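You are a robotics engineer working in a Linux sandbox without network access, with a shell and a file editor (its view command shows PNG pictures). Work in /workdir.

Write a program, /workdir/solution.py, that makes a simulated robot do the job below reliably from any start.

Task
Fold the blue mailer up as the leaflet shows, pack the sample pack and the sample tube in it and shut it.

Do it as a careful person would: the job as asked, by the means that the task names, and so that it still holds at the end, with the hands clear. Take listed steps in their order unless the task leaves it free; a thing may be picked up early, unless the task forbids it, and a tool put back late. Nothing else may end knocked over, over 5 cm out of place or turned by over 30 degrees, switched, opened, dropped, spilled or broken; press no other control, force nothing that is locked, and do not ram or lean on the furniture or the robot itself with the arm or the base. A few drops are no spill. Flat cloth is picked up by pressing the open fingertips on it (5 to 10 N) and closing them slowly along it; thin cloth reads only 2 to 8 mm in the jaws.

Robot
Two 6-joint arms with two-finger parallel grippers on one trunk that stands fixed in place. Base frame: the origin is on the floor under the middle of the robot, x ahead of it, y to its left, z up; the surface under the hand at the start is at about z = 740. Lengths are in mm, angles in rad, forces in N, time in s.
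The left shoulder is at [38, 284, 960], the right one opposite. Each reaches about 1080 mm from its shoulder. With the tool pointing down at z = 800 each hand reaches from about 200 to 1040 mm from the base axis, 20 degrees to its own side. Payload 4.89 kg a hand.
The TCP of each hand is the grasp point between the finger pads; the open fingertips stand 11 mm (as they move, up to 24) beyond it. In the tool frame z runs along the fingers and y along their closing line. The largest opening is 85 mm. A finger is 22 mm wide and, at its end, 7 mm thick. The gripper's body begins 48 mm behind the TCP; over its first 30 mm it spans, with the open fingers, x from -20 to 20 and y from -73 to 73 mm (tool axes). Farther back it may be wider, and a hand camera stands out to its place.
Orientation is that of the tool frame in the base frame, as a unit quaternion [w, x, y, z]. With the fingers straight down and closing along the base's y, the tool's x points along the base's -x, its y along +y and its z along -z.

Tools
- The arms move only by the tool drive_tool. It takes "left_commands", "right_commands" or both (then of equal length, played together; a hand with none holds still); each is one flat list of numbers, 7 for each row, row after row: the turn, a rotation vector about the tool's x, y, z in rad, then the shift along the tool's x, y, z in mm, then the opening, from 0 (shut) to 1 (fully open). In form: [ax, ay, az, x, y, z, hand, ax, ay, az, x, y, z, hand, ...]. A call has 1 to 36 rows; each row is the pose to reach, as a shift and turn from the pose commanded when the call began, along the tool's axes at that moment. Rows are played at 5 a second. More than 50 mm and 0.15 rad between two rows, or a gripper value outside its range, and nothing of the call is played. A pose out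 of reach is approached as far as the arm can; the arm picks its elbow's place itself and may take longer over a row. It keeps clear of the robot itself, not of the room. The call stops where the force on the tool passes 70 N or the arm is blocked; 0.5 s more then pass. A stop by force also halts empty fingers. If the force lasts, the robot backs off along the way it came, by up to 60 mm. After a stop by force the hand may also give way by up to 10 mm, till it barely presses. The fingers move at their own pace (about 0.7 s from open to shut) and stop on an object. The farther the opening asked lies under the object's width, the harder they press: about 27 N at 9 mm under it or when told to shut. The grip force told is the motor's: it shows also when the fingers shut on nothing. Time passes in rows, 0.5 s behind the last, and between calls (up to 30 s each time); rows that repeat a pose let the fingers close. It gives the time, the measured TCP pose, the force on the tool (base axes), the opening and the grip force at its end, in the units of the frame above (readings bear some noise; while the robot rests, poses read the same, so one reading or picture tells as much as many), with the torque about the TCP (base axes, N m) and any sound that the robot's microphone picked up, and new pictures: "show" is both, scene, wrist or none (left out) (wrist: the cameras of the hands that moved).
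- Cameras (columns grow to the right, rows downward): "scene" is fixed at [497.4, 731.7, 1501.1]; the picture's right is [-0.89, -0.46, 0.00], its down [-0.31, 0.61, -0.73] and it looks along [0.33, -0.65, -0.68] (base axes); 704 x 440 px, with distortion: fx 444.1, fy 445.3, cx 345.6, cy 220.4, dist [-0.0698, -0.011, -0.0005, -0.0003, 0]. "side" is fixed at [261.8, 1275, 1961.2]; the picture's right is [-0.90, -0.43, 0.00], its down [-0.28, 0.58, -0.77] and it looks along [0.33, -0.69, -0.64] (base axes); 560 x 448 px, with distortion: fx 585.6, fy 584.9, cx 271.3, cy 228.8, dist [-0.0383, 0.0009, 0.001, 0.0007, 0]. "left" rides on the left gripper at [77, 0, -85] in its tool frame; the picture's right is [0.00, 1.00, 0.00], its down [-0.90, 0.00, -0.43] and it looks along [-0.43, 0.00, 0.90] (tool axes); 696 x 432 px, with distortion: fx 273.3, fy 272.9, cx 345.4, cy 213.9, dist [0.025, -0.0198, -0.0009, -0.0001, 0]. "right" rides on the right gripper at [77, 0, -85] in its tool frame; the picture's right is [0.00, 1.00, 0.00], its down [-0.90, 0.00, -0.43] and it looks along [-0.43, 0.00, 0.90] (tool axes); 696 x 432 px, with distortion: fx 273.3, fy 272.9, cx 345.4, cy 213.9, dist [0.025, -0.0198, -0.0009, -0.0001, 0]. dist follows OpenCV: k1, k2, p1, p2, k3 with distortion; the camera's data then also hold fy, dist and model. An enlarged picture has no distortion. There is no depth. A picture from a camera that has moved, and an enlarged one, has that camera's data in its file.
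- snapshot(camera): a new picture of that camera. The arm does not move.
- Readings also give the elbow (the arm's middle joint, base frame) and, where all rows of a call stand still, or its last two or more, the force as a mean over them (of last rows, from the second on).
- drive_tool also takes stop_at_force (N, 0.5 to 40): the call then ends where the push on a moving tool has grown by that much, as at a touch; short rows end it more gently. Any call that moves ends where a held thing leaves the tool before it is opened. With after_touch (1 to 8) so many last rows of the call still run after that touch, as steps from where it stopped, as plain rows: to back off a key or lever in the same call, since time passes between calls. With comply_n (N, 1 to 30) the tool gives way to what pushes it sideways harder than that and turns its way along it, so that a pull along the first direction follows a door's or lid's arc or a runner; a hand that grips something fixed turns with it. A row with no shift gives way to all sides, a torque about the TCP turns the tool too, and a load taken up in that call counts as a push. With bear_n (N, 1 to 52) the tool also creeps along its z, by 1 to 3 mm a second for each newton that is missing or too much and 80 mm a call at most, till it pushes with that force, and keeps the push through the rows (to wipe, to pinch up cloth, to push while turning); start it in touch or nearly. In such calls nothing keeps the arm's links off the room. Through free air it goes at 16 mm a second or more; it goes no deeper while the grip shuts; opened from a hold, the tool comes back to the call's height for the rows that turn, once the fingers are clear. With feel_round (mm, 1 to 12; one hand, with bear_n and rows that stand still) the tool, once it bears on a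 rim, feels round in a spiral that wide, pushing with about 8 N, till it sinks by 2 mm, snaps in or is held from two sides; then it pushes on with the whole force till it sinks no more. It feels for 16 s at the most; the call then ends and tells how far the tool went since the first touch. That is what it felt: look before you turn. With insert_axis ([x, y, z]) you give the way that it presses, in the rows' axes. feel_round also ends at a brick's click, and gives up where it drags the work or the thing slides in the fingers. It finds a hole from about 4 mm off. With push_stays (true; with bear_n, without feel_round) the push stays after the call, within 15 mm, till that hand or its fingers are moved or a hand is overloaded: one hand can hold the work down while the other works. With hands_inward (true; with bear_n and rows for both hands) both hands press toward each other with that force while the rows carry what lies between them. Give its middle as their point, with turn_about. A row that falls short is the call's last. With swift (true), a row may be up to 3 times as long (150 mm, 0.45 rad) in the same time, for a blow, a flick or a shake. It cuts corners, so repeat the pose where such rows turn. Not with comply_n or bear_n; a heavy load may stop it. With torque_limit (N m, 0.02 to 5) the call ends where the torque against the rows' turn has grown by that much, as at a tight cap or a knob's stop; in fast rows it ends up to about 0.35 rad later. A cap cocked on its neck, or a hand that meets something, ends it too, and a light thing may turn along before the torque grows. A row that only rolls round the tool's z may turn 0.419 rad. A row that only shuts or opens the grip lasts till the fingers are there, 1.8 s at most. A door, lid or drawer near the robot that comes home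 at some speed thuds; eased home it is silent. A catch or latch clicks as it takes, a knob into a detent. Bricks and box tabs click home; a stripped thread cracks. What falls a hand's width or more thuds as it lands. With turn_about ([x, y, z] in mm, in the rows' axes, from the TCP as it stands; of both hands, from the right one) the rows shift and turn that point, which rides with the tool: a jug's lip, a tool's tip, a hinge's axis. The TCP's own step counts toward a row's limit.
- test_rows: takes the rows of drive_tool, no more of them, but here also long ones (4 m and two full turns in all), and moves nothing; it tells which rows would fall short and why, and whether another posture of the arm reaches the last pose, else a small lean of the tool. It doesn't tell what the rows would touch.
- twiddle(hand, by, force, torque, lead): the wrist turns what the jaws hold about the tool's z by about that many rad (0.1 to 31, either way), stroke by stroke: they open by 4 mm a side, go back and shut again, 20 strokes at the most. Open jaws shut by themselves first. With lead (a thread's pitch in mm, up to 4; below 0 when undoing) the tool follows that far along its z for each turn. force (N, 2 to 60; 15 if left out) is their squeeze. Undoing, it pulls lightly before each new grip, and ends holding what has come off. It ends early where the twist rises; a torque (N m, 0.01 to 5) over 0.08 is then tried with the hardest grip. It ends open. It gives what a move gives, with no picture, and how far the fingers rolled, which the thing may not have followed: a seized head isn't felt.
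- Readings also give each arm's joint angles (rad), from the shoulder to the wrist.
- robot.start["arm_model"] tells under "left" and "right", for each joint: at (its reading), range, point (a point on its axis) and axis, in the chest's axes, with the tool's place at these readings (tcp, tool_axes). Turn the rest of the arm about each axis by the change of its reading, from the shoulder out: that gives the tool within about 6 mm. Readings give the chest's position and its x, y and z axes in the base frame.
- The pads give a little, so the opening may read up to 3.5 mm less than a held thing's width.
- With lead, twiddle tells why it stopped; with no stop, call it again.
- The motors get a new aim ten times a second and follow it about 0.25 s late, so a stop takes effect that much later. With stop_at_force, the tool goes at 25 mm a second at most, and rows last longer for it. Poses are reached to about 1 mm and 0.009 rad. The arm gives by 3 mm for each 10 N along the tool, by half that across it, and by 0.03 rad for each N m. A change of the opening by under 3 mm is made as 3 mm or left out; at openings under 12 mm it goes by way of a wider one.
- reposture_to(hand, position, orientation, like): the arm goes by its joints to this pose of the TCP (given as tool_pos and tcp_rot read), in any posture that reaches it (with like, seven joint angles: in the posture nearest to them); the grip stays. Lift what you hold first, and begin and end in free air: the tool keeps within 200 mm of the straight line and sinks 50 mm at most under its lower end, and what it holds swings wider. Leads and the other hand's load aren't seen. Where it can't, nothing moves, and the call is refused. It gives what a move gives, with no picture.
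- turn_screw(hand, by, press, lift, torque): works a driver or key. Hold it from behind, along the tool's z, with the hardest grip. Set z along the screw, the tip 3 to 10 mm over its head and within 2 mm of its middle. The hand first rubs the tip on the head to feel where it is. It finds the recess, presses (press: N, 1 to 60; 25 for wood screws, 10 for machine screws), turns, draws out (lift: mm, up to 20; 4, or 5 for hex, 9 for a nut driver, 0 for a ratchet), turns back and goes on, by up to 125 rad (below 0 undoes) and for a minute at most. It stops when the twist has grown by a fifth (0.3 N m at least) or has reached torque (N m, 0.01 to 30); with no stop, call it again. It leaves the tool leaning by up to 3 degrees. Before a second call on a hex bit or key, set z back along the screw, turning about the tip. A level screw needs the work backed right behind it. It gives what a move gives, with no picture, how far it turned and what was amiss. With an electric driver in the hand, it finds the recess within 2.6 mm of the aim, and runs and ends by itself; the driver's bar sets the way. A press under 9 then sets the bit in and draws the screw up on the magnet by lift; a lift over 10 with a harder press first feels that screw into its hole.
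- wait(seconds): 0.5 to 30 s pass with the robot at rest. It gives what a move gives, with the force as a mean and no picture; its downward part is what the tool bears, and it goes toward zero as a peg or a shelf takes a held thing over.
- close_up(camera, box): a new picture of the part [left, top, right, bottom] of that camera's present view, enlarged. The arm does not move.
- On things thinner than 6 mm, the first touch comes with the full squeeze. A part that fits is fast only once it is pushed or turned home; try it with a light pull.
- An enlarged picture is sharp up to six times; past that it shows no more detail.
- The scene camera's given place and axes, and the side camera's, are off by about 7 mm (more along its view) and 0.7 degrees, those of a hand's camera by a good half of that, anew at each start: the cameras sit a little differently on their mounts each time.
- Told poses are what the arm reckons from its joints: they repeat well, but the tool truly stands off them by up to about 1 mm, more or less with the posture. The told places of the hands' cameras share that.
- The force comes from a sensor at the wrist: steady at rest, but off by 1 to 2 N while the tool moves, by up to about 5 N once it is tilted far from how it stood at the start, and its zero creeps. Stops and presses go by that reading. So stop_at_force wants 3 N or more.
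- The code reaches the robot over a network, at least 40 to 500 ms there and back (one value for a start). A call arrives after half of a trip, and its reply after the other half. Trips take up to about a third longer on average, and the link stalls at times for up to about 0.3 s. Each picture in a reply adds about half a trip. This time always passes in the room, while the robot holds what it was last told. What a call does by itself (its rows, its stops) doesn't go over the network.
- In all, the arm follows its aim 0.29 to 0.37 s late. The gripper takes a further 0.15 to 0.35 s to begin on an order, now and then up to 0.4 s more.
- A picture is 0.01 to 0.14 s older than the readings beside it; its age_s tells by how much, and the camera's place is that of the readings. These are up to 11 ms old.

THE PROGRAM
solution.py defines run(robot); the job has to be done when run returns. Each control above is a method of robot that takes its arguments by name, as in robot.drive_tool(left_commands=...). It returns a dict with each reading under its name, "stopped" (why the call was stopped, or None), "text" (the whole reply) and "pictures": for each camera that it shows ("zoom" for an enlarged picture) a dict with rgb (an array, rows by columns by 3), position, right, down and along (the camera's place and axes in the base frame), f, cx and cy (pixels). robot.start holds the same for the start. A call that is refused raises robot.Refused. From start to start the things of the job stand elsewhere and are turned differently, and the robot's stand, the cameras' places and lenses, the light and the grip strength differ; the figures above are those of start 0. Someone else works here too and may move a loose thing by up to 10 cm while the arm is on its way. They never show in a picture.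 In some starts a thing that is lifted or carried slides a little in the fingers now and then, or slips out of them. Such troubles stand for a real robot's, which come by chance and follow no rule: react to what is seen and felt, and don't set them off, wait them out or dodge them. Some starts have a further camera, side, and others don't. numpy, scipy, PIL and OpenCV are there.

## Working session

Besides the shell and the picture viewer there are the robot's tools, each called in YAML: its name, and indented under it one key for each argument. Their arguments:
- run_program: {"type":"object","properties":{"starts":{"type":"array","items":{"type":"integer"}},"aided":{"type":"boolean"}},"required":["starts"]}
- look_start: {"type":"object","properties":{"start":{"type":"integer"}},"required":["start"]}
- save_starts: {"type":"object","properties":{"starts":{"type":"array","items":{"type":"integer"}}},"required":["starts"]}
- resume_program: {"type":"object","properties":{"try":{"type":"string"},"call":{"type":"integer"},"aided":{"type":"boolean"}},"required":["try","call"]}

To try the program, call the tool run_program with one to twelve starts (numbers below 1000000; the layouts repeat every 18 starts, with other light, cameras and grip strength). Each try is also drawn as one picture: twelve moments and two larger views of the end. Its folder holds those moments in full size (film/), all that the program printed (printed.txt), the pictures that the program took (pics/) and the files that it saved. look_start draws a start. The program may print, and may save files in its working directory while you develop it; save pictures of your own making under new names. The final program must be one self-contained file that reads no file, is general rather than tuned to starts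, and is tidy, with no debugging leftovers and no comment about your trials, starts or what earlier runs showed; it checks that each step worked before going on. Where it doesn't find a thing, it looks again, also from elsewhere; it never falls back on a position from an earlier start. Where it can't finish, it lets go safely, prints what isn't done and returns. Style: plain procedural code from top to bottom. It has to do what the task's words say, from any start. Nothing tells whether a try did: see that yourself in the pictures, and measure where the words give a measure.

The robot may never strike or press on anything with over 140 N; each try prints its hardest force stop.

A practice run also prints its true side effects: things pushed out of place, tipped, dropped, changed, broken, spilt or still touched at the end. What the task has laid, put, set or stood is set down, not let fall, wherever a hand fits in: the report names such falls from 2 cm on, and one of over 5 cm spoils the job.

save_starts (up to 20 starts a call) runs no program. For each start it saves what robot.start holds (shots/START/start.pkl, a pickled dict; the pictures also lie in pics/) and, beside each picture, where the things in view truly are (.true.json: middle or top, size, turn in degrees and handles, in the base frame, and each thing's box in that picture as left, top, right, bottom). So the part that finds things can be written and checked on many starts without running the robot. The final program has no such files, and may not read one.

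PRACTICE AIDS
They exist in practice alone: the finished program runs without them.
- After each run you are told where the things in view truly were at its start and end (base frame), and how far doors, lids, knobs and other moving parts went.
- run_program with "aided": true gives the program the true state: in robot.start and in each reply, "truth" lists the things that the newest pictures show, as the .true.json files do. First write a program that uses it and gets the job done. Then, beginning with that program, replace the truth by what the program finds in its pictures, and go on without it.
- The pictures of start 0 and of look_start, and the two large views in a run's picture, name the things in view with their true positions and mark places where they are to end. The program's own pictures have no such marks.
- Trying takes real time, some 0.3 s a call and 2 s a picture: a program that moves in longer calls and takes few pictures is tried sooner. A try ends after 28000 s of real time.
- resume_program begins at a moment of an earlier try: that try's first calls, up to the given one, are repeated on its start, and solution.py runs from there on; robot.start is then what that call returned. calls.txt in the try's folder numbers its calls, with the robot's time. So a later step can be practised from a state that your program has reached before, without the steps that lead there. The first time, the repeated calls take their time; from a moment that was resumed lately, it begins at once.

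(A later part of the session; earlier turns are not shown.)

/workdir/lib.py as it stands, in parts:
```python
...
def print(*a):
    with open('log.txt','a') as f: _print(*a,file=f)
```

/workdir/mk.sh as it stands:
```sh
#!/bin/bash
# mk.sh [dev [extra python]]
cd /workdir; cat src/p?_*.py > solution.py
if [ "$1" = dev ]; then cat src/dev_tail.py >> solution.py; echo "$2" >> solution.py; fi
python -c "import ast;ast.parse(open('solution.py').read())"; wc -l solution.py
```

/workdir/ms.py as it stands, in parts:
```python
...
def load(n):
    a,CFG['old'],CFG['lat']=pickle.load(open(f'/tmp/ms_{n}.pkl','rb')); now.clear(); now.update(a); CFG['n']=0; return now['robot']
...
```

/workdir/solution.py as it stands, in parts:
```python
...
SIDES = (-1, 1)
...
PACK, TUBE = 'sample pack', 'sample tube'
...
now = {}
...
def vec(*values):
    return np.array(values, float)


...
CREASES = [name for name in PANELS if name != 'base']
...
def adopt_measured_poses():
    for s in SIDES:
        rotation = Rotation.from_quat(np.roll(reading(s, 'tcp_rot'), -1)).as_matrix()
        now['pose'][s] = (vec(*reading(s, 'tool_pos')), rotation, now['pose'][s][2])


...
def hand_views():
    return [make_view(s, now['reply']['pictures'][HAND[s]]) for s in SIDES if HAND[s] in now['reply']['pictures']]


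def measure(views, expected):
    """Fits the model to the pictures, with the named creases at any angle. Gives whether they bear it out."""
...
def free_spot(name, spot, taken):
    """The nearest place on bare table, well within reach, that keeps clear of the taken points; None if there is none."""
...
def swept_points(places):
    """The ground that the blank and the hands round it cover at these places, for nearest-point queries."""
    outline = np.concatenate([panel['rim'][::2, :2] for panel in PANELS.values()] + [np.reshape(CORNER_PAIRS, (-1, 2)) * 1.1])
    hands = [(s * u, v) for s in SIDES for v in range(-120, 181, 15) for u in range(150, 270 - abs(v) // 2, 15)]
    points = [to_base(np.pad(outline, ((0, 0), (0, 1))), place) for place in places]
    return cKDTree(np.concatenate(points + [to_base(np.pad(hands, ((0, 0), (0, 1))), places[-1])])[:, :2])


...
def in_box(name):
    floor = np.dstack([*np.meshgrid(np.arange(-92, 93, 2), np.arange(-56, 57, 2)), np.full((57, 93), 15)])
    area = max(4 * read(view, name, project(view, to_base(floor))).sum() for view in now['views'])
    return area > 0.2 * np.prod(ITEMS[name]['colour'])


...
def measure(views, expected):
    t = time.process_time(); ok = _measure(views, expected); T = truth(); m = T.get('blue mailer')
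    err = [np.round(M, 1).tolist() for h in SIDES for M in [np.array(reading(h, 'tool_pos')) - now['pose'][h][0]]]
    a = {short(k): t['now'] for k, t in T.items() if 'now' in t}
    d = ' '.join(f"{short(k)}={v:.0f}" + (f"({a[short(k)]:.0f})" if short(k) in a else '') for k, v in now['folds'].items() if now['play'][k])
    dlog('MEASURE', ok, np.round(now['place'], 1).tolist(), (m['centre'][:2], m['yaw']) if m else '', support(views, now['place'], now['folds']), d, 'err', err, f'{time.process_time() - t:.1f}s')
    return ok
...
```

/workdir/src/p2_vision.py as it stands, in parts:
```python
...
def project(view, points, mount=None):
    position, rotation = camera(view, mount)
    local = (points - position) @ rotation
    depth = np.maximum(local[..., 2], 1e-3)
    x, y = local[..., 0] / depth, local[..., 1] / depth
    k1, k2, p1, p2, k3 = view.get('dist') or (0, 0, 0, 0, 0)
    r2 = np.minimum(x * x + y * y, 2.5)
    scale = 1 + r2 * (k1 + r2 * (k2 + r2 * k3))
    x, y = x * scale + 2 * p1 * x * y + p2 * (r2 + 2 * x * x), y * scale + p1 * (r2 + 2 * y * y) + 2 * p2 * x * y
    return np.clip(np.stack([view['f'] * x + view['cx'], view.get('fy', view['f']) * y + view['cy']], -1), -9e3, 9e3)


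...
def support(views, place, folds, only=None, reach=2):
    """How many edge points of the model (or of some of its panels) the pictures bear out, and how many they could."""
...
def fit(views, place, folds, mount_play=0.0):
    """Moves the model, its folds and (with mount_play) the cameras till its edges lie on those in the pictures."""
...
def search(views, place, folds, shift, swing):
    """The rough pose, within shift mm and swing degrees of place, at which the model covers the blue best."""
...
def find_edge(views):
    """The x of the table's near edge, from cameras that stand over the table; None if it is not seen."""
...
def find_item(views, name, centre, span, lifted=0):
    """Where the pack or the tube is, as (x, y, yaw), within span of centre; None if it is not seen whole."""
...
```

```bash
cd /workdir; sed -i "s/view.get('dist') or (0, 0, 0, 0, 0)/view.get('dist', np.zeros(5))/" src/p2_vision.py; ./mk.sh dev "DEV['tries']=2"; cd /tmp; python - <<'E'
import sys,pickle,time; sys.path.insert(0,'/workdir')
from solution import *
import solution
for k in (16,3):
    r=pickle.load(open(f'/workdir/shots/{k}/start.pkl','rb'))
    print({k:(type(v).__name__,getattr(v,'shape',v)) for k,v in r['pictures']['left'].items()}); print([k for k in r]); 
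    now.update(reply=r,clicks=0,held=None,unsure={},place=vec(760,0,-90),views=[],folds=dict.fromkeys(CREASES,0.),play=dict.fromkeys(CREASES,0),mount={s:np.zeros(6) for s in SIDES},pose={s:(None,None,85) for s in SIDES})
    adopt_measured_poses(); V=hand_views(); t=time.time()
    p=fit(V,search(V,(780,0,0),now['folds'],252,180),now['folds'])[0]; print(p,support(V,p,now['folds'],reach=5),time.time()-t)
    now['place']=p; print(fit(V,p,now['folds'],1)[2],find_edge(V),find_item(V,PACK,(830,0),640),find_item(V,TUBE,(830,0),640),measure(V,{'front wall':0})); now['views']=V; now['edge']=580; print(in_box(TUBE),free_spot(TUBE,vec(700,-300,0),swept_points([p])))
E
cat /tmp/log.txt; rm /tmp/log.txt; for k in 0 1 2 3 4 5 6 7 8 9 10 11 12 13 14 15 16 17; do python -c "
import pickle; r=pickle.load(open('/workdir/shots/$k/start.pkl','rb')); p=r['pictures']['left']; print($k,p['rgb'].shape,round(p['f']),p.get('model'),p.get('dist'))"; done
```

```text
1275 solution.py
{'position': ('ndarray', (3,)), 'right': ('ndarray', (3,)), 'down': ('ndarray', (3,)), 'along': ('ndarray', (3,)), 'f': ('float', 273.3), 'cx': ('float', 345.4), 'cy': ('float', 213.9), 'fy': ('float', 272.9), 'dist': ('ndarray', (5,)), 'model': ('str', 'radial'), 'age_s': ('float', 0.029), 'rgb': ('ndarray', (432, 696, 3))}
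['stopped', 'text', 'time_s', 'left_tool_pos', 'left_tcp_rot', 'left_wrist_force', 'left_moment', 'left_opening', 'left_grasp_force', 'left_joint angles', 'left_elbow', 'right_tool_pos', 'right_tcp_rot', 'right_wrist_force', 'right_moment', 'right_opening', 'right_grasp_force', 'right_joint angles', 'right_elbow', 'chest position', 'chest axes', 'pictures', 'arm_model']
[701.22130396  93.73378457 -86.29843675] (np.int64(386), np.int64(405)) 3.5300538539886475
{-1: array([ 0.11144007,  0.40551523,  2.12717345,  0.10386814, -0.14172785,
        0.12664118]), 1: array([-0.13177765,  0.98553029, -5.02360849,  0.08045169,  0.23645371,
       -0.21638924])} 577.2967032967033 [903.84460449 377.400177   178.40885925] [ 715.59570312 -320.23779297   30.46554565] True
False [ 690. -280.    0.]
{'position': ('ndarray', (3,)), 'right': ('ndarray', (3,)), 'down': ('ndarray', (3,)), 'along': ('ndarray', (3,)), 'f': ('float', 273.3), 'cx': ('float', 345.4), 'cy': ('float', 213.9), 'fy': ('float', 272.9), 'dist': ('ndarray', (5,)), 'model': ('str', 'radial'), 'age_s': ('float', 0.05), 'rgb': ('ndarray', (432, 696, 3))}
['stopped', 'text', 'time_s', 'left_tool_pos', 'left_tcp_rot', 'left_wrist_force', 'left_moment', 'left_opening', 'left_grasp_force', 'left_joint angles', 'left_elbow', 'right_tool_pos', 'right_tcp_rot', 'right_wrist_force', 'right_moment', 'right_opening', 'right_grasp_force', 'right_joint angles', 'right_elbow', 'chest position', 'chest axes', 'pictures', 'arm_model']
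[758.2710422   22.02648376 -62.91550485] (np.int64(445), np.int64(459)) 2.802877902984619
{-1: array([ 0.64944293,  1.48038634, -6.03772458,  0.06711195,  0.24786066,
        0.22361792]), 1: array([-0.67862885,  2.52048311, -2.41911211,  0.34221576,  0.11976702,
        0.08711124])} 579.0117647058823 [705.31964111 380.78094482  23.96249008] [ 782.38873291 -299.81417847  141.46981812] True
False [ 690. -300.    0.]
SUPPORT 5 (np.int64(386), np.int64(405))
ITEM sample pack [904.0, 377.0, 178.0] 
ITEM sample tube [716.0, -320.0, 30.0] 
MEASURE True [701.3, 93.8, -86.4]  (np.int64(334), np.int64(408)) fw=6 lfe=-7 rfe=-4 err [[0.0, 0.0, 0.0], [0.0, 0.0, 0.0]] 0.7s
SUPPORT 5 (np.int64(445), np.int64(459))
ITEM sample pack [705.0, 381.0, 24.0] 
ITEM sample tube [782.0, -300.0, 141.0] 
MEASURE True [759.5, 23.5, -63.2]  (np.int64(419), np.int64(463)) fw=-4 lfe=-2 rfe=1 err [[0.0, 0.0, 0.0], [0.0, 0.0, 0.0]] 0.7s
0 (432, 696, 3) 273 radial [ 0.025  -0.0198 -0.0009 -0.0001  0.    ]
1 (432, 696, 3) 273 radial [ 0.025  -0.0198 -0.0009 -0.0001  0.    ]
2 (432, 696, 3) 273 radial [ 0.025  -0.0198 -0.0009 -0.0001  0.    ]
3 (432, 696, 3) 273 radial [ 0.025  -0.0198 -0.0009 -0.0001  0.    ]
4 (432, 696, 3) 273 radial [ 0.025  -0.0198 -0.0009 -0.0001  0.    ]
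5 (432, 696, 3) 273 radial [ 0.025  -0.0198 -0.0009 -0.0001  0.    ]
6 (432, 696, 3) 273 radial [ 0.025  -0.0198 -0.0009 -0.0001  0.    ]
7 (432, 696, 3) 273 radial [ 0.025  -0.0198 -0.0009 -0.0001  0.    ]
8 (432, 696, 3) 273 radial [ 0.025  -0.0198 -0.0009 -0.0001  0.    ]
9 (432, 696, 3) 273 radial [ 0.025  -0.0198 -0.0009 -0.0001  0.    ]
10 (432, 696, 3) 273 radial [ 0.025  -0.0198 -0.0009 -0.0001  0.    ]
11 (432, 696, 3) 273 radial [ 0.025  -0.0198 -0.0009 -0.0001  0.    ]
12 (432, 696, 3) 273 radial [ 0.025  -0.0198 -0.0009 -0.0001  0.    ]
13 (432, 696, 3) 273 radial [ 0.025  -0.0198 -0.0009 -0.0001  0.    ]
14 (432, 696, 3) 273 radial [ 0.025  -0.0198 -0.0009 -0.0001  0.    ]
15 (432, 696, 3) 273 radial [ 0.025  -0.0198 -0.0009 -0.0001  0.    ]
16 (432, 696, 3) 273 radial [ 0.025  -0.0198 -0.0009 -0.0001  0.    ]
17 (432, 696, 3) 273 radial [ 0.025  -0.0198 -0.0009 -0.0001  0.    ]
```

run_program:
  starts: [0,4,9,12,15,16]
  aided: true

```text
start 0: the program ran to its end; ended at 215 s after 68 calls; force stops 0; side effects: none; picture: runs/028_start0/film.png
truly, at the start (base frame, mm): blue mailer middle [823.0, 76.0, 741.0], turned 140.0 degrees; sample pack middle [708.0, 411.0, 749.0], turned 123.0 degrees; blue mailer inside top [820.0, 73.0, 743.0], turned 140.0 degrees; sample tube middle [944.0, -314.0, 748.0], turned 65.0 degrees; blue mailer right inner wall middle [667.0, 208.0, 741.0], turned to 0.0 degrees (shut 90.0, open 0.0); blue mailer right wall top middle [693.0, 186.0, 741.0], turned to 0.0 degrees (shut 90.0, open 0.0); blue mailer right back ear middle [666.0, 89.0, 741.0], turned to 0.0 degrees (shut 90.0, open 0.0); blue mailer right outer wall middle [720.0, 164.0, 741.0], turned to 0.0 degrees (shut 90.0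, open 0.0); blue mailer right lid wing middle [615.0, 10.0, 741.0], turned to 0.0 degrees (shut 90.0, open 0.0); blue mailer tuck flap middle [647.0, -131.0, 741.0], turned to -0.0 degrees (shut 90.0, open 0.0); blue mailer right front ear middle [785.0, 229.0, 741.0], turned to -0.0 degrees (shut 90.0, open 0.0); blue mailer left lid wing middle [791.0, -140.0, 741.0], turned to 0.0 degrees (shut 90.0, open 0.0); blue mailer lid middle [704.0, -64.0, 741.0], turned to -0.0 degrees (shut 90.0, open 0.0); blue mailer back wall middle [763.0, 5.0, 741.0], turned to -0.0 degrees (shut 90.0, open 0.0); blue mailer left back ear middle [861.0, -76.0, 741.0], turned to 0.0 degrees (shut 90.0, open 0.0)
truly, at the end (base frame, mm): blue mailer middle [714.0, 0.0, 772.0], turned -92.0 degrees; sample pack middle [708.0, 411.0, 749.0], turned 123.0 degrees; blue mailer inside top [719.0, 0.0, 771.0], turned -92.0 degrees; sample tube middle [944.0, -314.0, 748.0], turned 65.0 degrees; blue mailer right front ear middle [630.0, -124.0, 817.0], turned to 0.0 degrees (shut 90.0, open 0.0); blue mailer left front ear middle [639.0, 130.0, 817.0], turned to 0.0 degrees (shut 90.0, open 0.0); blue mailer front wall middle [634.0, 3.0, 818.0], turned to 1.3 degrees (shut 90.0, open 0.0); blue mailer right outer wall middle [710.0, -135.0, 772.0], turned to 0.0 degrees (shut 90.0, open 0.0); blue mailer right wall top middle [708.0, -169.0, 772.0], turned to -0.0 degrees (shut 90.0, open 0.0); blue mailer left outer wall middle [719.0, 135.0, 772.0], turned to 0.0 degrees (shut 90.0, open 0.0); blue mailer left wall top middle [720.0, 170.0, 772.0], turned to 0.0 degrees (shut 90.0, open 0.0); blue mailer right inner wall middle [707.0, -204.0, 772.0], turned to 0.0 degrees (shut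 90.0, open 0.0); blue mailer left inner wall middle [721.0, 204.0, 772.0], turned to 0.0 degrees (shut 90.0, open 0.0); blue mailer right back ear middle [794.0, -130.0, 742.0], turned to 0.2 degrees (shut 90.0, open 0.0); blue mailer left back ear middle [803.0, 125.0, 742.0], turned to 0.0 degrees (shut 90.0, open 0.0); blue mailer back wall middle [800.0, -3.0, 742.0], turned to 28.7 degrees (shut 90.0, open 0.0)
truly, parts that move: blue mailer right inner wall turns from 90 (shut) to 0 (open) degrees: 0 at the start, 0 to 0 on the way, 0 at the end; blue mailer right wall top turns from 90 (shut) to 0 (open) degrees: 0 at the start, -0.1 to 0 on the way, -0 at the end; blue mailer right back ear turns from 90 (shut) to 0 (open) degrees: 0 at the start, 0 to 0.3 on the way, 0.2 at the end; blue mailer right outer wall turns from 90 (shut) to 0 (open) degrees: 0 at the start, 0 to 0 on the way, 0 at the end; blue mailer right lid wing turns from 90 (shut) to 0 (open) degrees: 0 at the start, 0 to 0 on the way, 0 at the end; blue mailer tuck flap turns from 90 (shut) to 0 (open) degrees: -0 at the start, -0 to -0 on the way, 0 at the end; blue mailer right front ear turns from 90 (shut) to 0 (open) degrees: -0 at the start, -0 to -0 on the way, 0 at the end; blue mailer left lid wing turns from 90 (shut) to 0 (open) degrees: 0 at the start, 0 to 0 on the way, 0 at the end
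lay the blank out: the blank does not come to lie at the edge of the table
crease the back wall: the mailer cannot be made out in the pictures
while getting clear: the mailer cannot be made out in the pictures
crease the back wall: the mailer cannot be made out in the pictures
while getting clear: the mailer cannot be made out in the pictures
Not done: crease the back wall

start 4: the program ran to its end; ended at 39 s after 15 calls; force stops 0; side effects: none; picture: runs/028_start4/film.png
truly, at the start (base frame, mm): blue mailer middle [820.0, 30.0, 741.0], turned 32.0 degrees; sample pack middle [808.0, 428.0, 749.0], turned -172.0 degrees; blue mailer inside top [818.0, 33.0, 743.0], turned 32.0 degrees; sample tube middle [747.0, -313.0, 748.0], turned -56.0 degrees; blue mailer tuck flap middle [676.0, 261.0, 741.0], turned to -0.0 degrees (shut 90.0, open 0.0); blue mailer lid middle [722.0, 186.0, 741.0], turned to -0.0 degrees (shut 90.0, open 0.0); blue mailer right lid wing middle [820.0, 248.0, 741.0], turned to 0.0 degrees (shut 90.0, open 0.0); blue mailer left lid wing middle [624.0, 126.0, 741.0], turned to 0.0 degrees (shut 90.0, open 0.0); blue mailer left front ear middle [761.0, -116.0, 741.0], turned to -0.0 degrees (shut 90.0, open 0.0); blue mailer back wall middle [771.0, 109.0, 741.0], turned to -0.0 degrees (shut 90.0, open 0.0); blue mailer left inner wall middle [647.0, -78.0, 741.0], turned to 0.0 degrees (shut 90.0, open 0.0); blue mailer right back ear middle [880.0, 175.0, 741.0], turned to 0.0 degrees (shut 90.0, open 0.0); blue mailer left wall top middle [676.0, -60.0, 741.0], turned to 0.0 degrees (shut 90.0, open 0.0); blue mailer left back ear middle [663.0, 40.0, 741.0], turned to 0.0 degrees (shut 90.0, open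 0.0); blue mailer left outer wall middle [705.0, -42.0, 741.0], turned to 0.0 degrees (shut 90.0, open 0.0); blue mailer front wall middle [869.0, -49.0, 741.0], turned to 0.0 degrees (shut 90.0, open 0.0)
truly, at the end (base frame, mm): blue mailer middle [820.0, 30.0, 741.0], turned 32.0 degrees; sample pack middle [808.0, 428.0, 749.0], turned -172.0 degrees; blue mailer inside top [818.0, 33.0, 743.0], turned 32.0 degrees; sample tube middle [747.0, -313.0, 748.0], turned -56.0 degrees; blue mailer left inner wall middle [647.0, -78.0, 741.0], turned to 0.0 degrees (shut 90.0, open 0.0); blue mailer left wall top middle [676.0, -60.0, 741.0], turned to 0.0 degrees (shut 90.0, open 0.0); blue mailer tuck flap middle [676.0, 261.0, 741.0], turned to -0.0 degrees (shut 90.0, open 0.0); blue mailer left outer wall middle [705.0, -42.0, 741.0], turned to 0.0 degrees (shut 90.0, open 0.0); blue mailer left lid wing middle [624.0, 126.0, 741.0], turned to 0.0 degrees (shut 90.0, open 0.0); blue mailer lid middle [722.0, 186.0, 741.0], turned to -0.0 degrees (shut 90.0, open 0.0); blue mailer left back ear middle [663.0, 40.0, 741.0], turned to 0.0 degrees (shut 90.0, open 0.0); blue mailer left front ear middle [761.0, -116.0, 741.0], turned to -0.0 degrees (shut 90.0, open 0.0); blue mailer back wall middle [771.0, 109.0, 741.0], turned to -0.0 degrees (shut 90.0, open 0.0); blue mailer right lid wing middle [820.0, 248.0, 741.0], turned to 0.0 degrees (shut 90.0, open 0.0); blue mailer front wall middle [869.0, -49.0, 741.0], turned to 0.0 degrees (shut 90.0, open 0.0); blue mailer right back ear middle [880.0, 175.0, 741.0], turned to 0.0 degrees (shut 90.0, open 0.0)
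truly, parts that move: blue mailer tuck flap turns from 90 (shut) to 0 (open) degrees: -0 at the start, -0 to -0 on the way, -0 at the end; blue mailer lid turns from 90 (shut) to 0 (open) degrees: -0 at the start, -0 to -0 on the way, -0 at the end; blue mailer right lid wing turns from 90 (shut) to 0 (open) degrees: 0 at the start, 0 to 0 on the way, 0 at the end; blue mailer left lid wing turns from 90 (shut) to 0 (open) degrees: 0 at the start, 0 to 0 on the way, 0 at the end; blue mailer left front ear turns from 90 (shut) to 0 (open) degrees: -0 at the start, -0 to -0 on the way, -0 at the end; blue mailer back wall turns from 90 (shut) to 0 (open) degrees: -0 at the start, -0 to -0 on the way, -0 at the end; blue mailer left inner wall turns from 90 (shut) to 0 (open) degrees: 0 at the start, 0 to 0 on the way, 0 at the end; blue mailer right back ear turns from 90 (shut) to 0 (open) degrees: 0 at the start, 0 to 0 on the way, 0 at the end
clear the tube out of the way: the sample tube is no longer where it was
clear the tube out of the way: the sample tube is no longer where it was
Not done: clear the tube out of the way

start 9: the program ran to its end; ended at 163 s after 56 calls; force stops 0; side effects: none; picture: runs/028_start9/film.png
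truly, at the start (base frame, mm): blue mailer middle [726.0, 102.0, 741.0], turned -64.0 degrees; sample pack middle [744.0, 337.0, 749.0], turned 90.0 degrees; blue mailer inside top [730.0, 104.0, 743.0], turned -64.0 degrees; sample tube middle [740.0, -263.0, 748.0], turned 1.0 degrees; blue mailer left inner wall middle [636.0, 285.0, 741.0], turned to 0.0 degrees (shut 90.0, open 0.0); blue mailer left wall top middle [651.0, 255.0, 741.0], turned to 0.0 degrees (shut 90.0, open 0.0); blue mailer left front ear middle [587.0, 176.0, 741.0], turned to -0.0 degrees (shut 90.0, open 0.0); blue mailer left outer wall middle [666.0, 223.0, 741.0], turned to 0.0 degrees (shut 90.0, open 0.0); blue mailer right front ear middle [700.0, -52.0, 741.0], turned to -0.0 degrees (shut 90.0, open 0.0); blue mailer left back ear middle [752.0, 257.0, 741.0], turned to 0.0 degrees (shut 90.0, open 0.0); blue mailer right inner wall middle [816.0, -81.0, 741.0], turned to 0.0 degrees (shut 90.0, open 0.0); blue mailer right wall top middle [801.0, -50.0, 741.0], turned to 0.0 degrees (shut 90.0, open 0.0); blue mailer front wall middle [643.0, 61.0, 741.0], turned to 0.0 degrees (shut 90.0, open 0.0); blue mailer right outer wall middle [786.0, -19.0, 741.0], turned to 0.0 degrees (shut 90.0, open 0.0); blue mailer left lid wing middle [841.0, 288.0, 741.0], turned to 0.0 degrees (shut 90.0, open 0.0); blue mailer back wall middle [810.0, 144.0, 741.0], turned to -0.0 degrees (shut 90.0, open 0.0)
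truly, at the end (base frame, mm): blue mailer middle [674.0, 1.0, 772.0], turned -88.0 degrees; sample pack middle [831.0, 424.0, 749.0], turned 90.0 degrees; blue mailer inside top [678.0, 1.0, 771.0], turned -88.0 degrees; sample tube middle [749.0, -320.0, 748.0], turned 1.0 degrees; blue mailer left front ear middle [590.0, 125.0, 816.0], turned to 0.0 degrees (shut 90.0, open 0.0); blue mailer right front ear middle [599.0, -129.0, 817.0], turned to 0.3 degrees (shut 90.0, open 0.0); blue mailer front wall middle [593.0, -2.0, 817.0], turned to 1.3 degrees (shut 90.0, open 0.0); blue mailer left outer wall middle [669.0, 136.0, 772.0], turned to 0.1 degrees (shut 90.0, open 0.0); blue mailer left wall top middle [668.0, 170.0, 772.0], turned to 0.0 degrees (shut 90.0, open 0.0); blue mailer right outer wall middle [679.0, -134.0, 772.0], turned to 0.1 degrees (shut 90.0, open 0.0); blue mailer right wall top middle [680.0, -169.0, 772.0], turned to -0.0 degrees (shut 90.0, open 0.0); blue mailer left inner wall middle [667.0, 205.0, 772.0], turned to 0.0 degrees (shut 90.0, open 0.0); blue mailer right inner wall middle [681.0, -203.0, 772.0], turned to 0.0 degrees (shut 90.0, open 0.0); blue mailer left back ear middle [754.0, 131.0, 742.0], turned to 0.4 degrees (shut 90.0, open 0.0); blue mailer right back ear middle [763.0, -124.0, 742.0], turned to 0.0 degrees (shut 90.0, open 0.0); blue mailer back wall middle [760.0, 4.0, 742.0], turned to 28.4 degrees (shut 90.0, open 0.0)
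truly, parts that move: blue mailer left inner wall turns from 90 (shut) to 0 (open) degrees: 0 at the start, 0 to 0 on the way, 0 at the end; blue mailer left wall top turns from 90 (shut) to 0 (open) degrees: 0 at the start, 0 to 0 on the way, 0 at the end; blue mailer left front ear turns from 90 (shut) to 0 (open) degrees: -0 at the start, -0 to -0 on the way, 0 at the end; blue mailer left outer wall turns from 90 (shut) to 0 (open) degrees: 0 at the start, 0 to 0.1 on the way, 0.1 at the end; blue mailer right front ear turns from 90 (shut) to 0 (open) degrees: -0 at the start, -0 to 0.3 on the way, 0.3 at the end; blue mailer left back ear turns from 90 (shut) to 0 (open) degrees: 0 at the start, 0 to 0.4 on the way, 0.4 at the end; blue mailer right inner wall turns from 90 (shut) to 0 (open) degrees: 0 at the start, 0 to 0 on the way, 0 at the end; blue mailer right wall top turns from 90 (shut) to 0 (open) degrees: 0 at the start, 0 to 0 on the way, -0 at the end
crease the back wall: the mailer cannot be made out in the pictures
while getting clear: the mailer cannot be made out in the pictures
crease the back wall: the mailer cannot be made out in the pictures
while getting clear: the mailer cannot be made out in the pictures
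Not done: crease the back wall

start 12: the program ran to its end; ended at 147 s after 42 calls; force stops 0; side effects: none; picture: runs/028_start12/film.png
truly, at the start (base frame, mm): blue mailer middle [758.0, -5.0, 741.0], turned -115.0 degrees; sample pack middle [780.0, 306.0, 749.0], turned 178.0 degrees; blue mailer inside top [762.0, -7.0, 743.0], turned -115.0 degrees; sample tube middle [969.0, -342.0, 748.0], turned 23.0 degrees; blue mailer left front ear middle [729.0, 149.0, 741.0], turned to -0.0 degrees (shut 90.0, open 0.0); blue mailer left inner wall middle [844.0, 180.0, 741.0], turned to 0.0 degrees (shut 90.0, open 0.0); blue mailer left wall top middle [830.0, 149.0, 741.0], turned to 0.0 degrees (shut 90.0, open 0.0); blue mailer left outer wall middle [815.0, 117.0, 741.0], turned to 0.0 degrees (shut 90.0, open 0.0)
truly, at the end (base frame, mm): blue mailer middle [725.0, -1.0, 772.0], turned -92.0 degrees; sample pack middle [780.0, 306.0, 749.0], turned 178.0 degrees; blue mailer inside top [729.0, -1.0, 771.0], turned -92.0 degrees; sample tube middle [969.0, -342.0, 748.0], turned 23.0 degrees; blue mailer right front ear middle [642.0, -126.0, 818.0], turned to 0.0 degrees (shut 90.0, open 0.0); blue mailer left front ear middle [649.0, 129.0, 818.0], turned to 0.1 degrees (shut 90.0, open 0.0); blue mailer front wall middle [645.0, 2.0, 818.0], turned to 1.3 degrees (shut 90.0, open 0.0); blue mailer right outer wall middle [721.0, -136.0, 772.0], turned to 0.0 degrees (shut 90.0, open 0.0); blue mailer right wall top middle [720.0, -170.0, 772.0], turned to 0.1 degrees (shut 90.0, open 0.0); blue mailer left outer wall middle [729.0, 134.0, 772.0], turned to 0.0 degrees (shut 90.0, open 0.0); blue mailer left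 wall top middle [730.0, 169.0, 772.0], turned to 0.0 degrees (shut 90.0, open 0.0); blue mailer right inner wall middle [719.0, -205.0, 772.0], turned to 0.0 degrees (shut 90.0, open 0.0); blue mailer left inner wall middle [731.0, 203.0, 772.0], turned to -0.0 degrees (shut 90.0, open 0.0); blue mailer right back ear middle [805.0, -130.0, 742.0], turned to 0.1 degrees (shut 90.0, open 0.0); blue mailer left back ear middle [813.0, 124.0, 742.0], turned to 0.0 degrees (shut 90.0, open 0.0); blue mailer back wall middle [810.0, -3.0, 742.0], turned to 28.9 degrees (shut 90.0, open 0.0)
truly, parts that move: blue mailer left front ear turns from 90 (shut) to 0 (open) degrees: -0 at the start, -0 to 0.5 on the way, 0.1 at the end; blue mailer left inner wall turns from 90 (shut) to 0 (open) degrees: 0 at the start, 0 to 0 on the way, -0 at the end; blue mailer left wall top turns from 90 (shut) to 0 (open) degrees: 0 at the start, 0 to 0 on the way, 0 at the end; blue mailer left outer wall turns from 90 (shut) to 0 (open) degrees: 0 at the start, 0 to 0 on the way, 0 at the end; blue mailer right inner wall turns from 90 (shut) to 0 (open) degrees: 0 at the start, 0 to 0 on the way, 0 at the end; blue mailer right wall top turns from 90 (shut) to 0 (open) degrees: 0 at the start, 0 to 0.1 on the way, 0.1 at the end; blue mailer right front ear turns from 90 (shut) to 0 (open) degrees: -0 at the start, -0 to -0 on the way, 0 at the end; blue mailer right outer wall turns from 90 (shut) to 0 (open) degrees: 0 at the start, 0 to 0 on the way, 0 at the end
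crease the back wall: the mailer cannot be made out in the pictures
while getting clear: the mailer cannot be made out in the pictures
crease the back wall: the mailer cannot be made out in the pictures
while getting clear: the mailer cannot be made out in the pictures
Not done: crease the back wall

start 15: the program ran to its end; ended at 161 s after 54 calls; force stops 0; side effects: none; picture: runs/028_start15/film.png
truly, at the start (base frame, mm): blue mailer middle [710.0, 154.0, 741.0], turned -101.0 degrees; sample pack middle [914.0, 525.0, 749.0], turned 30.0 degrees; blue mailer inside top [714.0, 154.0, 743.0], turned -101.0 degrees; sample tube middle [782.0, -155.0, 748.0], turned 119.0 degrees; blue mailer right inner wall middle [671.0, -46.0, 741.0], turned to 0.0 degrees (shut 90.0, open 0.0); blue mailer right wall top middle [677.0, -12.0, 741.0], turned to 0.0 degrees (shut 90.0, open 0.0); blue mailer right front ear middle [596.0, 47.0, 741.0], turned to -0.0 degrees (shut 90.0, open 0.0); blue mailer right outer wall middle [684.0, 22.0, 741.0], turned to 0.0 degrees (shut 90.0, open 0.0); blue mailer left front ear middle [645.0, 297.0, 741.0], turned to -0.0 degrees (shut 90.0, open 0.0); blue mailer left inner wall middle [750.0, 355.0, 741.0], turned to 0.0 degrees (shut 90.0, open 0.0); blue mailer left wall top middle [743.0, 321.0, 741.0], turned to 0.0 degrees (shut 90.0, open 0.0); blue mailer left outer wall middle [736.0, 287.0, 741.0], turned to 0.0 degrees (shut 90.0, open 0.0); blue mailer right back ear middle [775.0, 12.0, 741.0], turned to 0.0 degrees (shut 90.0, open 0.0); blue mailer front wall middle [619.0, 172.0, 741.0], turned to 0.0 degrees (shut 90.0, open 0.0); blue mailer left back ear middle [825.0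, 262.0, 741.0], turned to 0.0 degrees (shut 90.0, open 0.0); blue mailer right lid wing middle [870.0, 5.0, 741.0], turned to 0.0 degrees (shut 90.0, open 0.0)
truly, at the end (base frame, mm): blue mailer middle [671.0, 0.0, 771.0], turned -88.0 degrees; sample pack middle [914.0, 525.0, 749.0], turned 30.0 degrees; blue mailer inside top [676.0, 1.0, 771.0], turned -88.0 degrees; sample tube middle [851.0, -301.0, 748.0], turned 119.0 degrees; blue mailer left front ear middle [587.0, 125.0, 816.0], turned to 0.0 degrees (shut 90.0, open 0.0); blue mailer right front ear middle [596.0, -130.0, 816.0], turned to 0.0 degrees (shut 90.0, open 0.0); blue mailer front wall middle [590.0, -3.0, 816.0], turned to 1.3 degrees (shut 90.0, open 0.0); blue mailer left outer wall middle [666.0, 135.0, 771.0], turned to 0.0 degrees (shut 90.0, open 0.0); blue mailer left wall top middle [665.0, 170.0, 771.0], turned to 0.2 degrees (shut 90.0, open 0.0); blue mailer right outer wall middle [676.0, -135.0, 771.0], turned to 0.0 degrees (shut 90.0, open 0.0); blue mailer left inner wall middle [664.0, 204.0, 772.0], turned to -0.0 degrees (shut 90.0, open 0.0); blue mailer right wall top middle [678.0, -169.0, 771.0], turned to -0.0 degrees (shut 90.0, open 0.0); blue mailer right inner wall middle [679.0, -204.0, 771.0], turned to 0.0 degrees (shut 90.0, open 0.0); blue mailer left back ear middle [751.0, 131.0, 742.0], turned to 0.0 degrees (shut 90.0, open 0.0); blue mailer right back ear middle [760.0, -124.0, 742.0], turned to 0.0 degrees (shut 90.0, open 0.0); blue mailer back wall middle [757.0, 4.0, 742.0], turned to 28.2 degrees (shut 90.0, open 0.0)
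truly, parts that move: blue mailer right inner wall turns from 90 (shut) to 0 (open) degrees: 0 at the start, 0 to 0 on the way, 0 at the end; blue mailer right wall top turns from 90 (shut) to 0 (open) degrees: 0 at the start, 0 to 0 on the way, -0 at the end; blue mailer right front ear turns from 90 (shut) to 0 (open) degrees: -0 at the start, -0 to 0.1 on the way, 0 at the end; blue mailer right outer wall turns from 90 (shut) to 0 (open) degrees: 0 at the start, 0 to 0 on the way, 0 at the end; blue mailer left front ear turns from 90 (shut) to 0 (open) degrees: -0 at the start, -0 to -0 on the way, 0 at the end; blue mailer left inner wall turns from 90 (shut) to 0 (open) degrees: 0 at the start, 0 to 0 on the way, -0 at the end; blue mailer left wall top turns from 90 (shut) to 0 (open) degrees: 0 at the start, 0 to 0.3 on the way, 0.2 at the end; blue mailer left outer wall turns from 90 (shut) to 0 (open) degrees: 0 at the start, 0 to 0 on the way, 0 at the end
crease the back wall: the mailer cannot be made out in the pictures
while getting clear: the mailer cannot be made out in the pictures
crease the back wall: the mailer cannot be made out in the pictures
while getting clear: the mailer cannot be made out in the pictures
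Not done: crease the back wall

start 16: the program ran to its end; ended at 123 s after 33 calls; force stops 0; side effects: none; picture: runs/028_start16/film.png
truly, at the start (base frame, mm): blue mailer middle [704.0, 94.0, 741.0], turned -87.0 degrees; sample pack middle [906.0, 374.0, 749.0], turned 177.0 degrees; blue mailer inside top [708.0, 94.0, 743.0], turned -87.0 degrees; sample tube middle [719.0, -324.0, 748.0], turned -150.0 degrees; blue mailer left inner wall middle [691.0, 298.0, 741.0], turned to 0.0 degrees (shut 90.0, open 0.0); blue mailer left wall top middle [694.0, 263.0, 741.0], turned to 0.0 degrees (shut 90.0, open 0.0); blue mailer left outer wall middle [696.0, 229.0, 741.0], turned to 0.0 degrees (shut 90.0, open 0.0); blue mailer right inner wall middle [716.0, -110.0, 741.0], turned to 0.0 degrees (shut 90.0, open 0.0); blue mailer right front ear middle [620.0, -39.0, 741.0], turned to -0.0 degrees (shut 90.0, open 0.0); blue mailer left front ear middle [605.0, 215.0, 741.0], turned to -0.0 degrees (shut 90.0, open 0.0); blue mailer right wall top middle [714.0, -76.0, 741.0], turned to 0.0 degrees (shut 90.0, open 0.0); blue mailer left back ear middle [788.0, 227.0, 741.0], turned to 0.0 degrees (shut 90.0, open 0.0); blue mailer right outer wall middle [712.0, -41.0, 741.0], turned to 0.0 degrees (shut 90.0, open 0.0); blue mailer left lid wing middle [882.0, 220.0, 741.0], turned to 0.0 degrees (shut 90.0, open 0.0); blue mailer right back ear middle [803.0, -28.0, 741.0], turned to 0.0 degrees (shut 90.0, open 0.0); blue mailer front wall middle [611.0, 88.0, 741.0], turned to 0.0 degrees (shut 90.0, open 0.0)
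truly, at the end (base frame, mm): blue mailer middle [675.0, 1.0, 771.0], turned -88.0 degrees; sample pack middle [906.0, 374.0, 749.0], turned 177.0 degrees; blue mailer inside top [679.0, 2.0, 770.0], turned -88.0 degrees; sample tube middle [719.0, -324.0, 748.0], turned -150.0 degrees; blue mailer left front ear middle [591.0, 127.0, 815.0], turned to 0.0 degrees (shut 90.0, open 0.0); blue mailer right front ear middle [598.0, -128.0, 815.0], turned to 0.6 degrees (shut 90.0, open 0.0); blue mailer front wall middle [593.0, -1.0, 816.0], turned to 1.3 degrees (shut 90.0, open 0.0); blue mailer left outer wall middle [671.0, 136.0, 771.0], turned to 0.9 degrees (shut 90.0, open 0.0); blue mailer left wall top middle [670.0, 171.0, 772.0], turned to 0.0 degrees (shut 90.0, open 0.0); blue mailer right outer wall middle [679.0, -133.0, 771.0], turned to 0.9 degrees (shut 90.0, open 0.0); blue mailer right wall top middle [680.0, -168.0, 772.0], turned to 0.0 degrees (shut 90.0, open 0.0); blue mailer left inner wall middle [670.0, 206.0, 772.0], turned to 0.0 degrees (shut 90.0, open 0.0); blue mailer right inner wall middle [681.0, -203.0, 772.0], turned to 0.0 degrees (shut 90.0, open 0.0); blue mailer left back ear middle [755.0, 131.0, 742.0], turned to 0.4 degrees (shut 90.0, open 0.0); blue mailer right back ear middle [763.0, -123.0, 742.0], turned to 0.1 degrees (shut 90.0, open 0.0); blue mailer back wall middle [761.0, 4.0, 742.0], turned to 27.9 degrees (shut 90.0, open 0.0)
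truly, parts that move: blue mailer left inner wall turns from 90 (shut) to 0 (open) degrees: 0 at the start, 0 to 0 on the way, 0 at the end; blue mailer left wall top turns from 90 (shut) to 0 (open) degrees: 0 at the start, 0 to 0 on the way, 0 at the end; blue mailer left outer wall turns from 90 (shut) to 0 (open) degrees: 0 at the start, 0 to 0.9 on the way, 0.9 at the end; blue mailer right inner wall turns from 90 (shut) to 0 (open) degrees: 0 at the start, 0 to 0 on the way, 0 at the end; blue mailer right front ear turns from 90 (shut) to 0 (open) degrees: -0 at the start, -0 to 0.6 on the way, 0.6 at the end; blue mailer left front ear turns from 90 (shut) to 0 (open) degrees: -0 at the start, -0 to -0 on the way, 0 at the end; blue mailer right wall top turns from 90 (shut) to 0 (open) degrees: 0 at the start, 0 to 0 on the way, 0 at the end; blue mailer left back ear turns from 90 (shut) to 0 (open) degrees: 0 at the start, 0 to 0.5 on the way, 0.4 at the end
crease the back wall: the mailer cannot be made out in the pictures
while getting clear: the mailer cannot be made out in the pictures
crease the back wall: the mailer cannot be made out in the pictures
while getting clear: the mailer cannot be made out in the pictures
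Not done: crease the back wall
```

```bash
cd /workdir; cut -c1-200 runs/028_start16/log.txt | head -42; echo; grep -v "^  " runs/028_start4/log.txt | cut -c1-150; grep -v "^  " runs/028_start0/log.txt | cut -c1-150 | head -40
```

```text
== 0 find the mailer after call 0 real 0s
  1 2.1 survey:578  mailer[704, 94, 741, -87, 0] pack[906, 374, 749, 177, 0] tube[719, -324, 748, -150, 0] | l[0,0,-1]w85.2 r[0,1,0]w85.2
SUPPORT 5 (np.int64(465), np.int64(483))
  2 8.1 survey:588  | l[0,0,0]w85.2 r[0,0,1]w85.2
  3 10.2 survey:588  | l[-1,-1,-1]w85.2 r[0,1,0]w85.2
edge 581.2673267326733 {-1: array([-1.39774454,  2.20401276,  2.22691157, -0.1745298 ,  0.02286663,
        0.23231806]), 1: array([ 0.59859307,  1.67730449, -5.21708197, -0.153413  , -0.02336326,
       -0.07349405])}
== 1 clear the tube out of the way after call 3 real 34s
ITEM sample tube [719.0, -323.0, 30.0] ([719.0, -324.0, 748.0], -150.0)
== 2 clear the pack out of the way after call 3 real 35s
ITEM sample pack [908.0, 375.0, 177.0] ([906.0, 374.0, 749.0], 177.0)
== 3 lay the blank out after call 3 real 35s
  4 14.0 lay_out_blank:817  | l[1,0,0]w0.0 r[0,1,0]w0.0
SUPPORT 14 (np.int64(150), np.int64(158))
  5 16.2 lay_out_blank:820  | l[0,0,0]w0.0 r[0,0,0]w0.0
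  6 19.0 lay_out_blank:821  mailer[666, 0, 742, -88, 0] | l[-1,0,0]w0.0 r[1,0,0]w0.0
  7 20.4 lay_out_blank:822  | l[0,0,-1]w0.0 r[0,1,0]w0.0
  8 23.2 look:564  | l[0,1,-1]w84.8 r[0,0,1]w85.2
MEASURE True [666.8, 0.9, -88.4] ([666.0, 0.0], -88.0) (np.int64(466), np.int64(476))  err [[-0.5, 0.1, 0.2], [0.3, -0.1, 0.7]] 0.4s
== 4 crease the back wall after call 8 real 81s
  9 27.6 hold_down:515  | l[0,4,-1]w0.0 r[0,1,0]w50.4
  10 30.2 hold_down:516  | l[0,4,-1]w0.0 r[-1,-1,10]w51.2
  11 34.1 crease_back_wall:884 bw=66 fw=5 lid=2 mailer[705, 1, 801, -88, 68] | l[0,3,-3]w0.0 r[1,0,12]w51.6
  12 37.3 crease_back_wall:885 bw=26 fw=1 mailer[673, 0, 769, -88, 26] | l[0,4,-2]w0.0 r[0,1,11]w51.2
  13 38.7 crease_back_wall:886 lid=0 | l[0,3,-2]w0.0 r[0,1,0]w49.6 stopped in row 4 (right hand): the held thing left the tool; the commanded pose is now the
  14 39.8 crease_back_wall:886  | l[0,3,-2]w0.0 r[1,1,0]w49.6
  15 41.8 crease_back_wall:887  | l[0,3,-1]w0.0 r[0,1,0]w49.6
  16 45.9 look:564  | l[0,1,-1]w84.8 r[0,0,0]w85.2
MEASURE False [666.8, 0.9, -88.4] ([673.0, 0.0], -88.0) (np.int64(294), np.int64(470)) bw=0(26) lid=0 tf=0 lbe=0(0) llw=0 rbe=0(0) rlw=0 err [[-0.2, 0.2, 0.3], [-0.2, -0.4, -0.7]] 3.4s
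  17 51.0 look:564  | l[0,-1,0]w84.8 r[0,0,0]w85.2
MEASURE False [666.8, 0.9, -88.4] ([673.0, 0.0], -88.0) (np.int64(292), np.int64(459)) bw=0(26) lid=0 tf=0 lbe=0(0) llw=0 rbe=0(0) rlw=0 err [[0.0, 0.2, -0.4], [-0.4, -0.1, 0.4]] 3.1s
  18 56.0 look:564  | l[0,1,-1]w84.8 r[0,0,0]w85.2
MEASURE False [666.8, 0.9, -88.4] ([673.0, 0.0], -88.0) (np.int64(306), np.int64(523)) bw=0(26) lid=0 tf=0 lbe=0(0) llw=0 rbe=0(0) rlw=0 err [[0.3, 0.3, 0.3], [-0.4, -0.6, 0.3]] 3.7s
TROUBLE the mailer cannot be made out in the pictures
  19 61.2 look:564  | l[1,1,-1]w84.8 r[0,0,0]w85.2
MEASURE False [666.8, 0.9, -88.4] ([673.0, 0.0], -88.0) (np.int64(292), np.int64(469)) bw=0(26) lid=0 tf=0 lbe=0(0) llw=0 rbe=0(0) rlw=0 err [[0.1, 0.6, 0.4], [-0.6, -0.0, -0.3]] 3.2s
  20 66.1 look:564  | l[1,0,-1]w84.8 r[0,0,0]w85.2
MEASURE False [666.8, 0.9, -88.4] ([673.0, 0.0], -88.0) (np.int64(292), np.int64(459)) bw=0(26) lid=0 tf=0 lbe=0(0) llw=0 rbe=0(0) rlw=0 err [[0.2, 0.3, -0.3], [0.1, -0.0, -0.0]] 3.0s
  21 71.1 look:564  | l[0,1,-1]w84.8 r[0,0,0]w85.2
MEASURE False [666.8, 0.9, -88.4] ([673.0, 0.0], -88.0) (np.int64(308), np.int64(518)) bw=0(26) lid=0 tf=0 lbe=0(0) llw=0 rbe=0(0) rlw=0 err [[-0.2, 0.5, 0.6], [-0.2, -0.7, 0.5]] 3.4s
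  22 78.9 hold_down:515  | l[-1,4,-1]w0.0 r[0,1,0]w50.4

== 0 find the mailer after call 0 real 0s
SUPPORT 5 (np.int64(496), np.int64(505))
edge 583.3444444444444 {-1: array([-0.27507359, -0.81382242,  1.32807241, -0.40915535, -0.11058476,
== 1 clear the tube out of the way after call 3 real 36s
ITEM sample tube [748.0, -316.0, 124.0] ([747.0, -313.0, 748.0], -56.0)
ITEM sample tube None ([747.0, -313.0, 748.0], -56.0)
TROUBLE the sample tube is no longer where it was
MEASURE True [821.8, 29.8, 31.9] ([820.0, 30.0], 32.0) (np.int64(479), np.int64(489))  err [[-0.9, 0.7, -0.4], [-0.5, 0.1, -0.1]] 0.4s
ITEM sample tube [754.0, -321.0, 124.0] ([747.0, -313.0, 748.0], -56.0)
ITEM sample tube None ([747.0, -313.0, 748.0], -56.0)
TROUBLE the sample tube is no longer where it was
MEASURE True [821.5, 30.2, 31.9] ([820.0, 30.0], 32.0) (np.int64(479), np.int64(488))  err [[-0.9, 0.5, -0.4], [-0.4, 0.4, 0.5]] 0.3s
== 0 find the mailer after call 0 real 0s
SUPPORT 5 (np.int64(417), np.int64(503))
edge 630.7052631578947 {-1: array([ 3.18412298, -0.60802794,  1.44584842, -0.36943612,  0.1070707 ,
== 1 clear the tube out of the way after call 3 real 30s
ITEM sample tube [943.0, -312.0, 65.0] ([944.0, -314.0, 748.0], 65.0)
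== 2 clear the pack out of the way after call 3 real 30s
ITEM sample pack [709.0, 411.0, 124.0] ([708.0, 411.0, 749.0], 123.0)
== 3 lay the blank out after call 3 real 31s
SUPPORT 14 (np.int64(130), np.int64(132))
MEASURE True [773.7, 40.2, -182.0] ([774.0, 41.0], 178.0) (np.int64(482), np.int64(493))  err [[-0.1, 0.2, 0.1], [0.1, -0.2, -0.0]] 0.3s
SUPPORT 14 (np.int64(120), np.int64(124))
MEASURE True [774.1, 55.0, -177.7] ([774.0, 55.0], -178.0) (np.int64(495), np.int64(508))  err [[-0.3, 0.5, 0.1], [-0.6, -0.0, -0.0]] 0.4s
SUPPORT 14 (np.int64(123), np.int64(127))
MEASURE True [765.9, 59.9, -174.9] ([766.0, 61.0], -175.0) (np.int64(492), np.int64(504))  err [[-0.5, 0.5, -0.2], [-0.7, -0.2, -0.0]] 0.4s
SUPPORT 14 (np.int64(78), np.int64(80))
MEASURE True [679.4, 2.9, -92.5] ([680.0, 4.0], -93.0) (np.int64(464), np.int64(475))  err [[-0.4, 0.8, 0.2], [-0.3, -0.0, 0.2]] 0.4s
SUPPORT 14 (np.int64(137), np.int64(150))
MEASURE True [686.9, 3.9, -94.0] ([687.0, 4.0], -94.0) (np.int64(449), np.int64(459))  err [[-0.5, 0.2, 0.4], [0.3, 0.1, -0.1]] 0.4s
TROUBLE the blank does not come to lie at the edge of the table
MEASURE True [686.9, 3.8, -94.0] ([687.0, 4.0], -94.0) (np.int64(462), np.int64(473))  err [[-0.5, 0.4, -0.5], [0.3, -0.1, -0.5]] 0.4s
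SUPPORT 14 (np.int64(139), np.int64(153))
MEASURE True [687.4, 4.2, -93.6] ([688.0, 5.0], -94.0) (np.int64(448), np.int64(459))  err [[-0.2, 0.7, 0.2], [0.1, -0.2, -0.4]] 0.4s
SUPPORT 14 (np.int64(131), np.int64(148))
MEASURE True [703.5, -0.3, -91.8] ([704.0, 1.0], -92.0) (np.int64(459), np.int64(467))  err [[-0.3, 0.1, 0.5], [-0.3, -0.0, -0.4]] 0.3s
SUPPORT 14 (np.int64(148), np.int64(160))
MEASURE True [706.4, -0.2, -91.9] ([706.0, 1.0], -92.0) (np.int64(459), np.int64(470))  err [[-0.3, 0.0, 0.3], [0.3, -0.1, 0.2]] 0.4s
== 4 crease the back wall after call 44 real 388s
MEASURE False [706.4, -0.2, -91.9] ([713.0, 0.0], -92.0) (np.int64(294), np.int64(472)) bw=0(27) lid=0 tf=0 lbe=0(0) llw=0 rbe=0(0) rlw=0 err [[-0.5, 
MEASURE False [706.4, -0.2, -91.9] ([713.0, 0.0], -92.0) (np.int64(290), np.int64(465)) bw=0(27) lid=0 tf=0 lbe=0(0) llw=0 rbe=0(0) rlw=0 err [[0.1, 0
MEASURE False [706.4, -0.2, -91.9] ([713.0, 0.0], -92.0) (np.int64(303), np.int64(528)) bw=0(27) lid=0 tf=0 lbe=0(0) llw=0 rbe=0(0) rlw=0 err [[-0.8, 
TROUBLE the mailer cannot be made out in the pictures
MEASURE False [706.4, -0.2, -91.9] ([713.0, 0.0], -92.0) (np.int64(296), np.int64(472)) bw=0(27) lid=0 tf=0 lbe=0(0) llw=0 rbe=0(0) rlw=0 err [[-0.1, 
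MEASURE False [706.4, -0.2, -91.9] ([713.0, 0.0], -92.0) (np.int64(292), np.int64(465)) bw=0(27) lid=0 tf=0 lbe=0(0) llw=0 rbe=0(0) rlw=0 err [[-0.4, 
MEASURE False [706.4, -0.2, -91.9] ([713.0, 0.0], -92.0) (np.int64(307), np.int64(530)) bw=0(27) lid=0 tf=0 lbe=0(0) llw=0 rbe=0(0) rlw=0 err [[-0.4, 
MEASURE False [706.4, -0.2, -91.9] ([714.0, 0.0], -92.0) (np.int64(291), np.int64(474)) bw=0(29) lid=0 tf=0 lbe=0(0) llw=0 rbe=0(0) rlw=0 err [[-0.1, 
MEASURE False [706.4, -0.2, -91.9] ([714.0, 0.0], -92.0) (np.int64(286), np.int64(466)) bw=0(29) lid=0 tf=0 lbe=0(0) llw=0 rbe=0(0) rlw=0 err [[0.2, 0
MEASURE False [706.4, -0.2, -91.9] ([714.0, 0.0], -92.0) (np.int64(319), np.int64(530)) bw=0(29) lid=0 tf=0 lbe=0(0) llw=0 rbe=0(0) rlw=0 err [[-0.2, 
TROUBLE the mailer cannot be made out in the pictures
MEASURE False [706.4, -0.2, -91.9] ([714.0, 0.0], -92.0) (np.int64(292), np.int64(474)) bw=0(29) lid=0 tf=0 lbe=0(0) llw=0 rbe=0(0) rlw=0 err [[-0.4, 
MEASURE False [706.4, -0.2, -91.9] ([714.0, 0.0], -92.0) (np.int64(287), np.int64(465)) bw=0(29) lid=0 tf=0 lbe=0(0) llw=0 rbe=0(0) rlw=0 err [[-0.4, 
```

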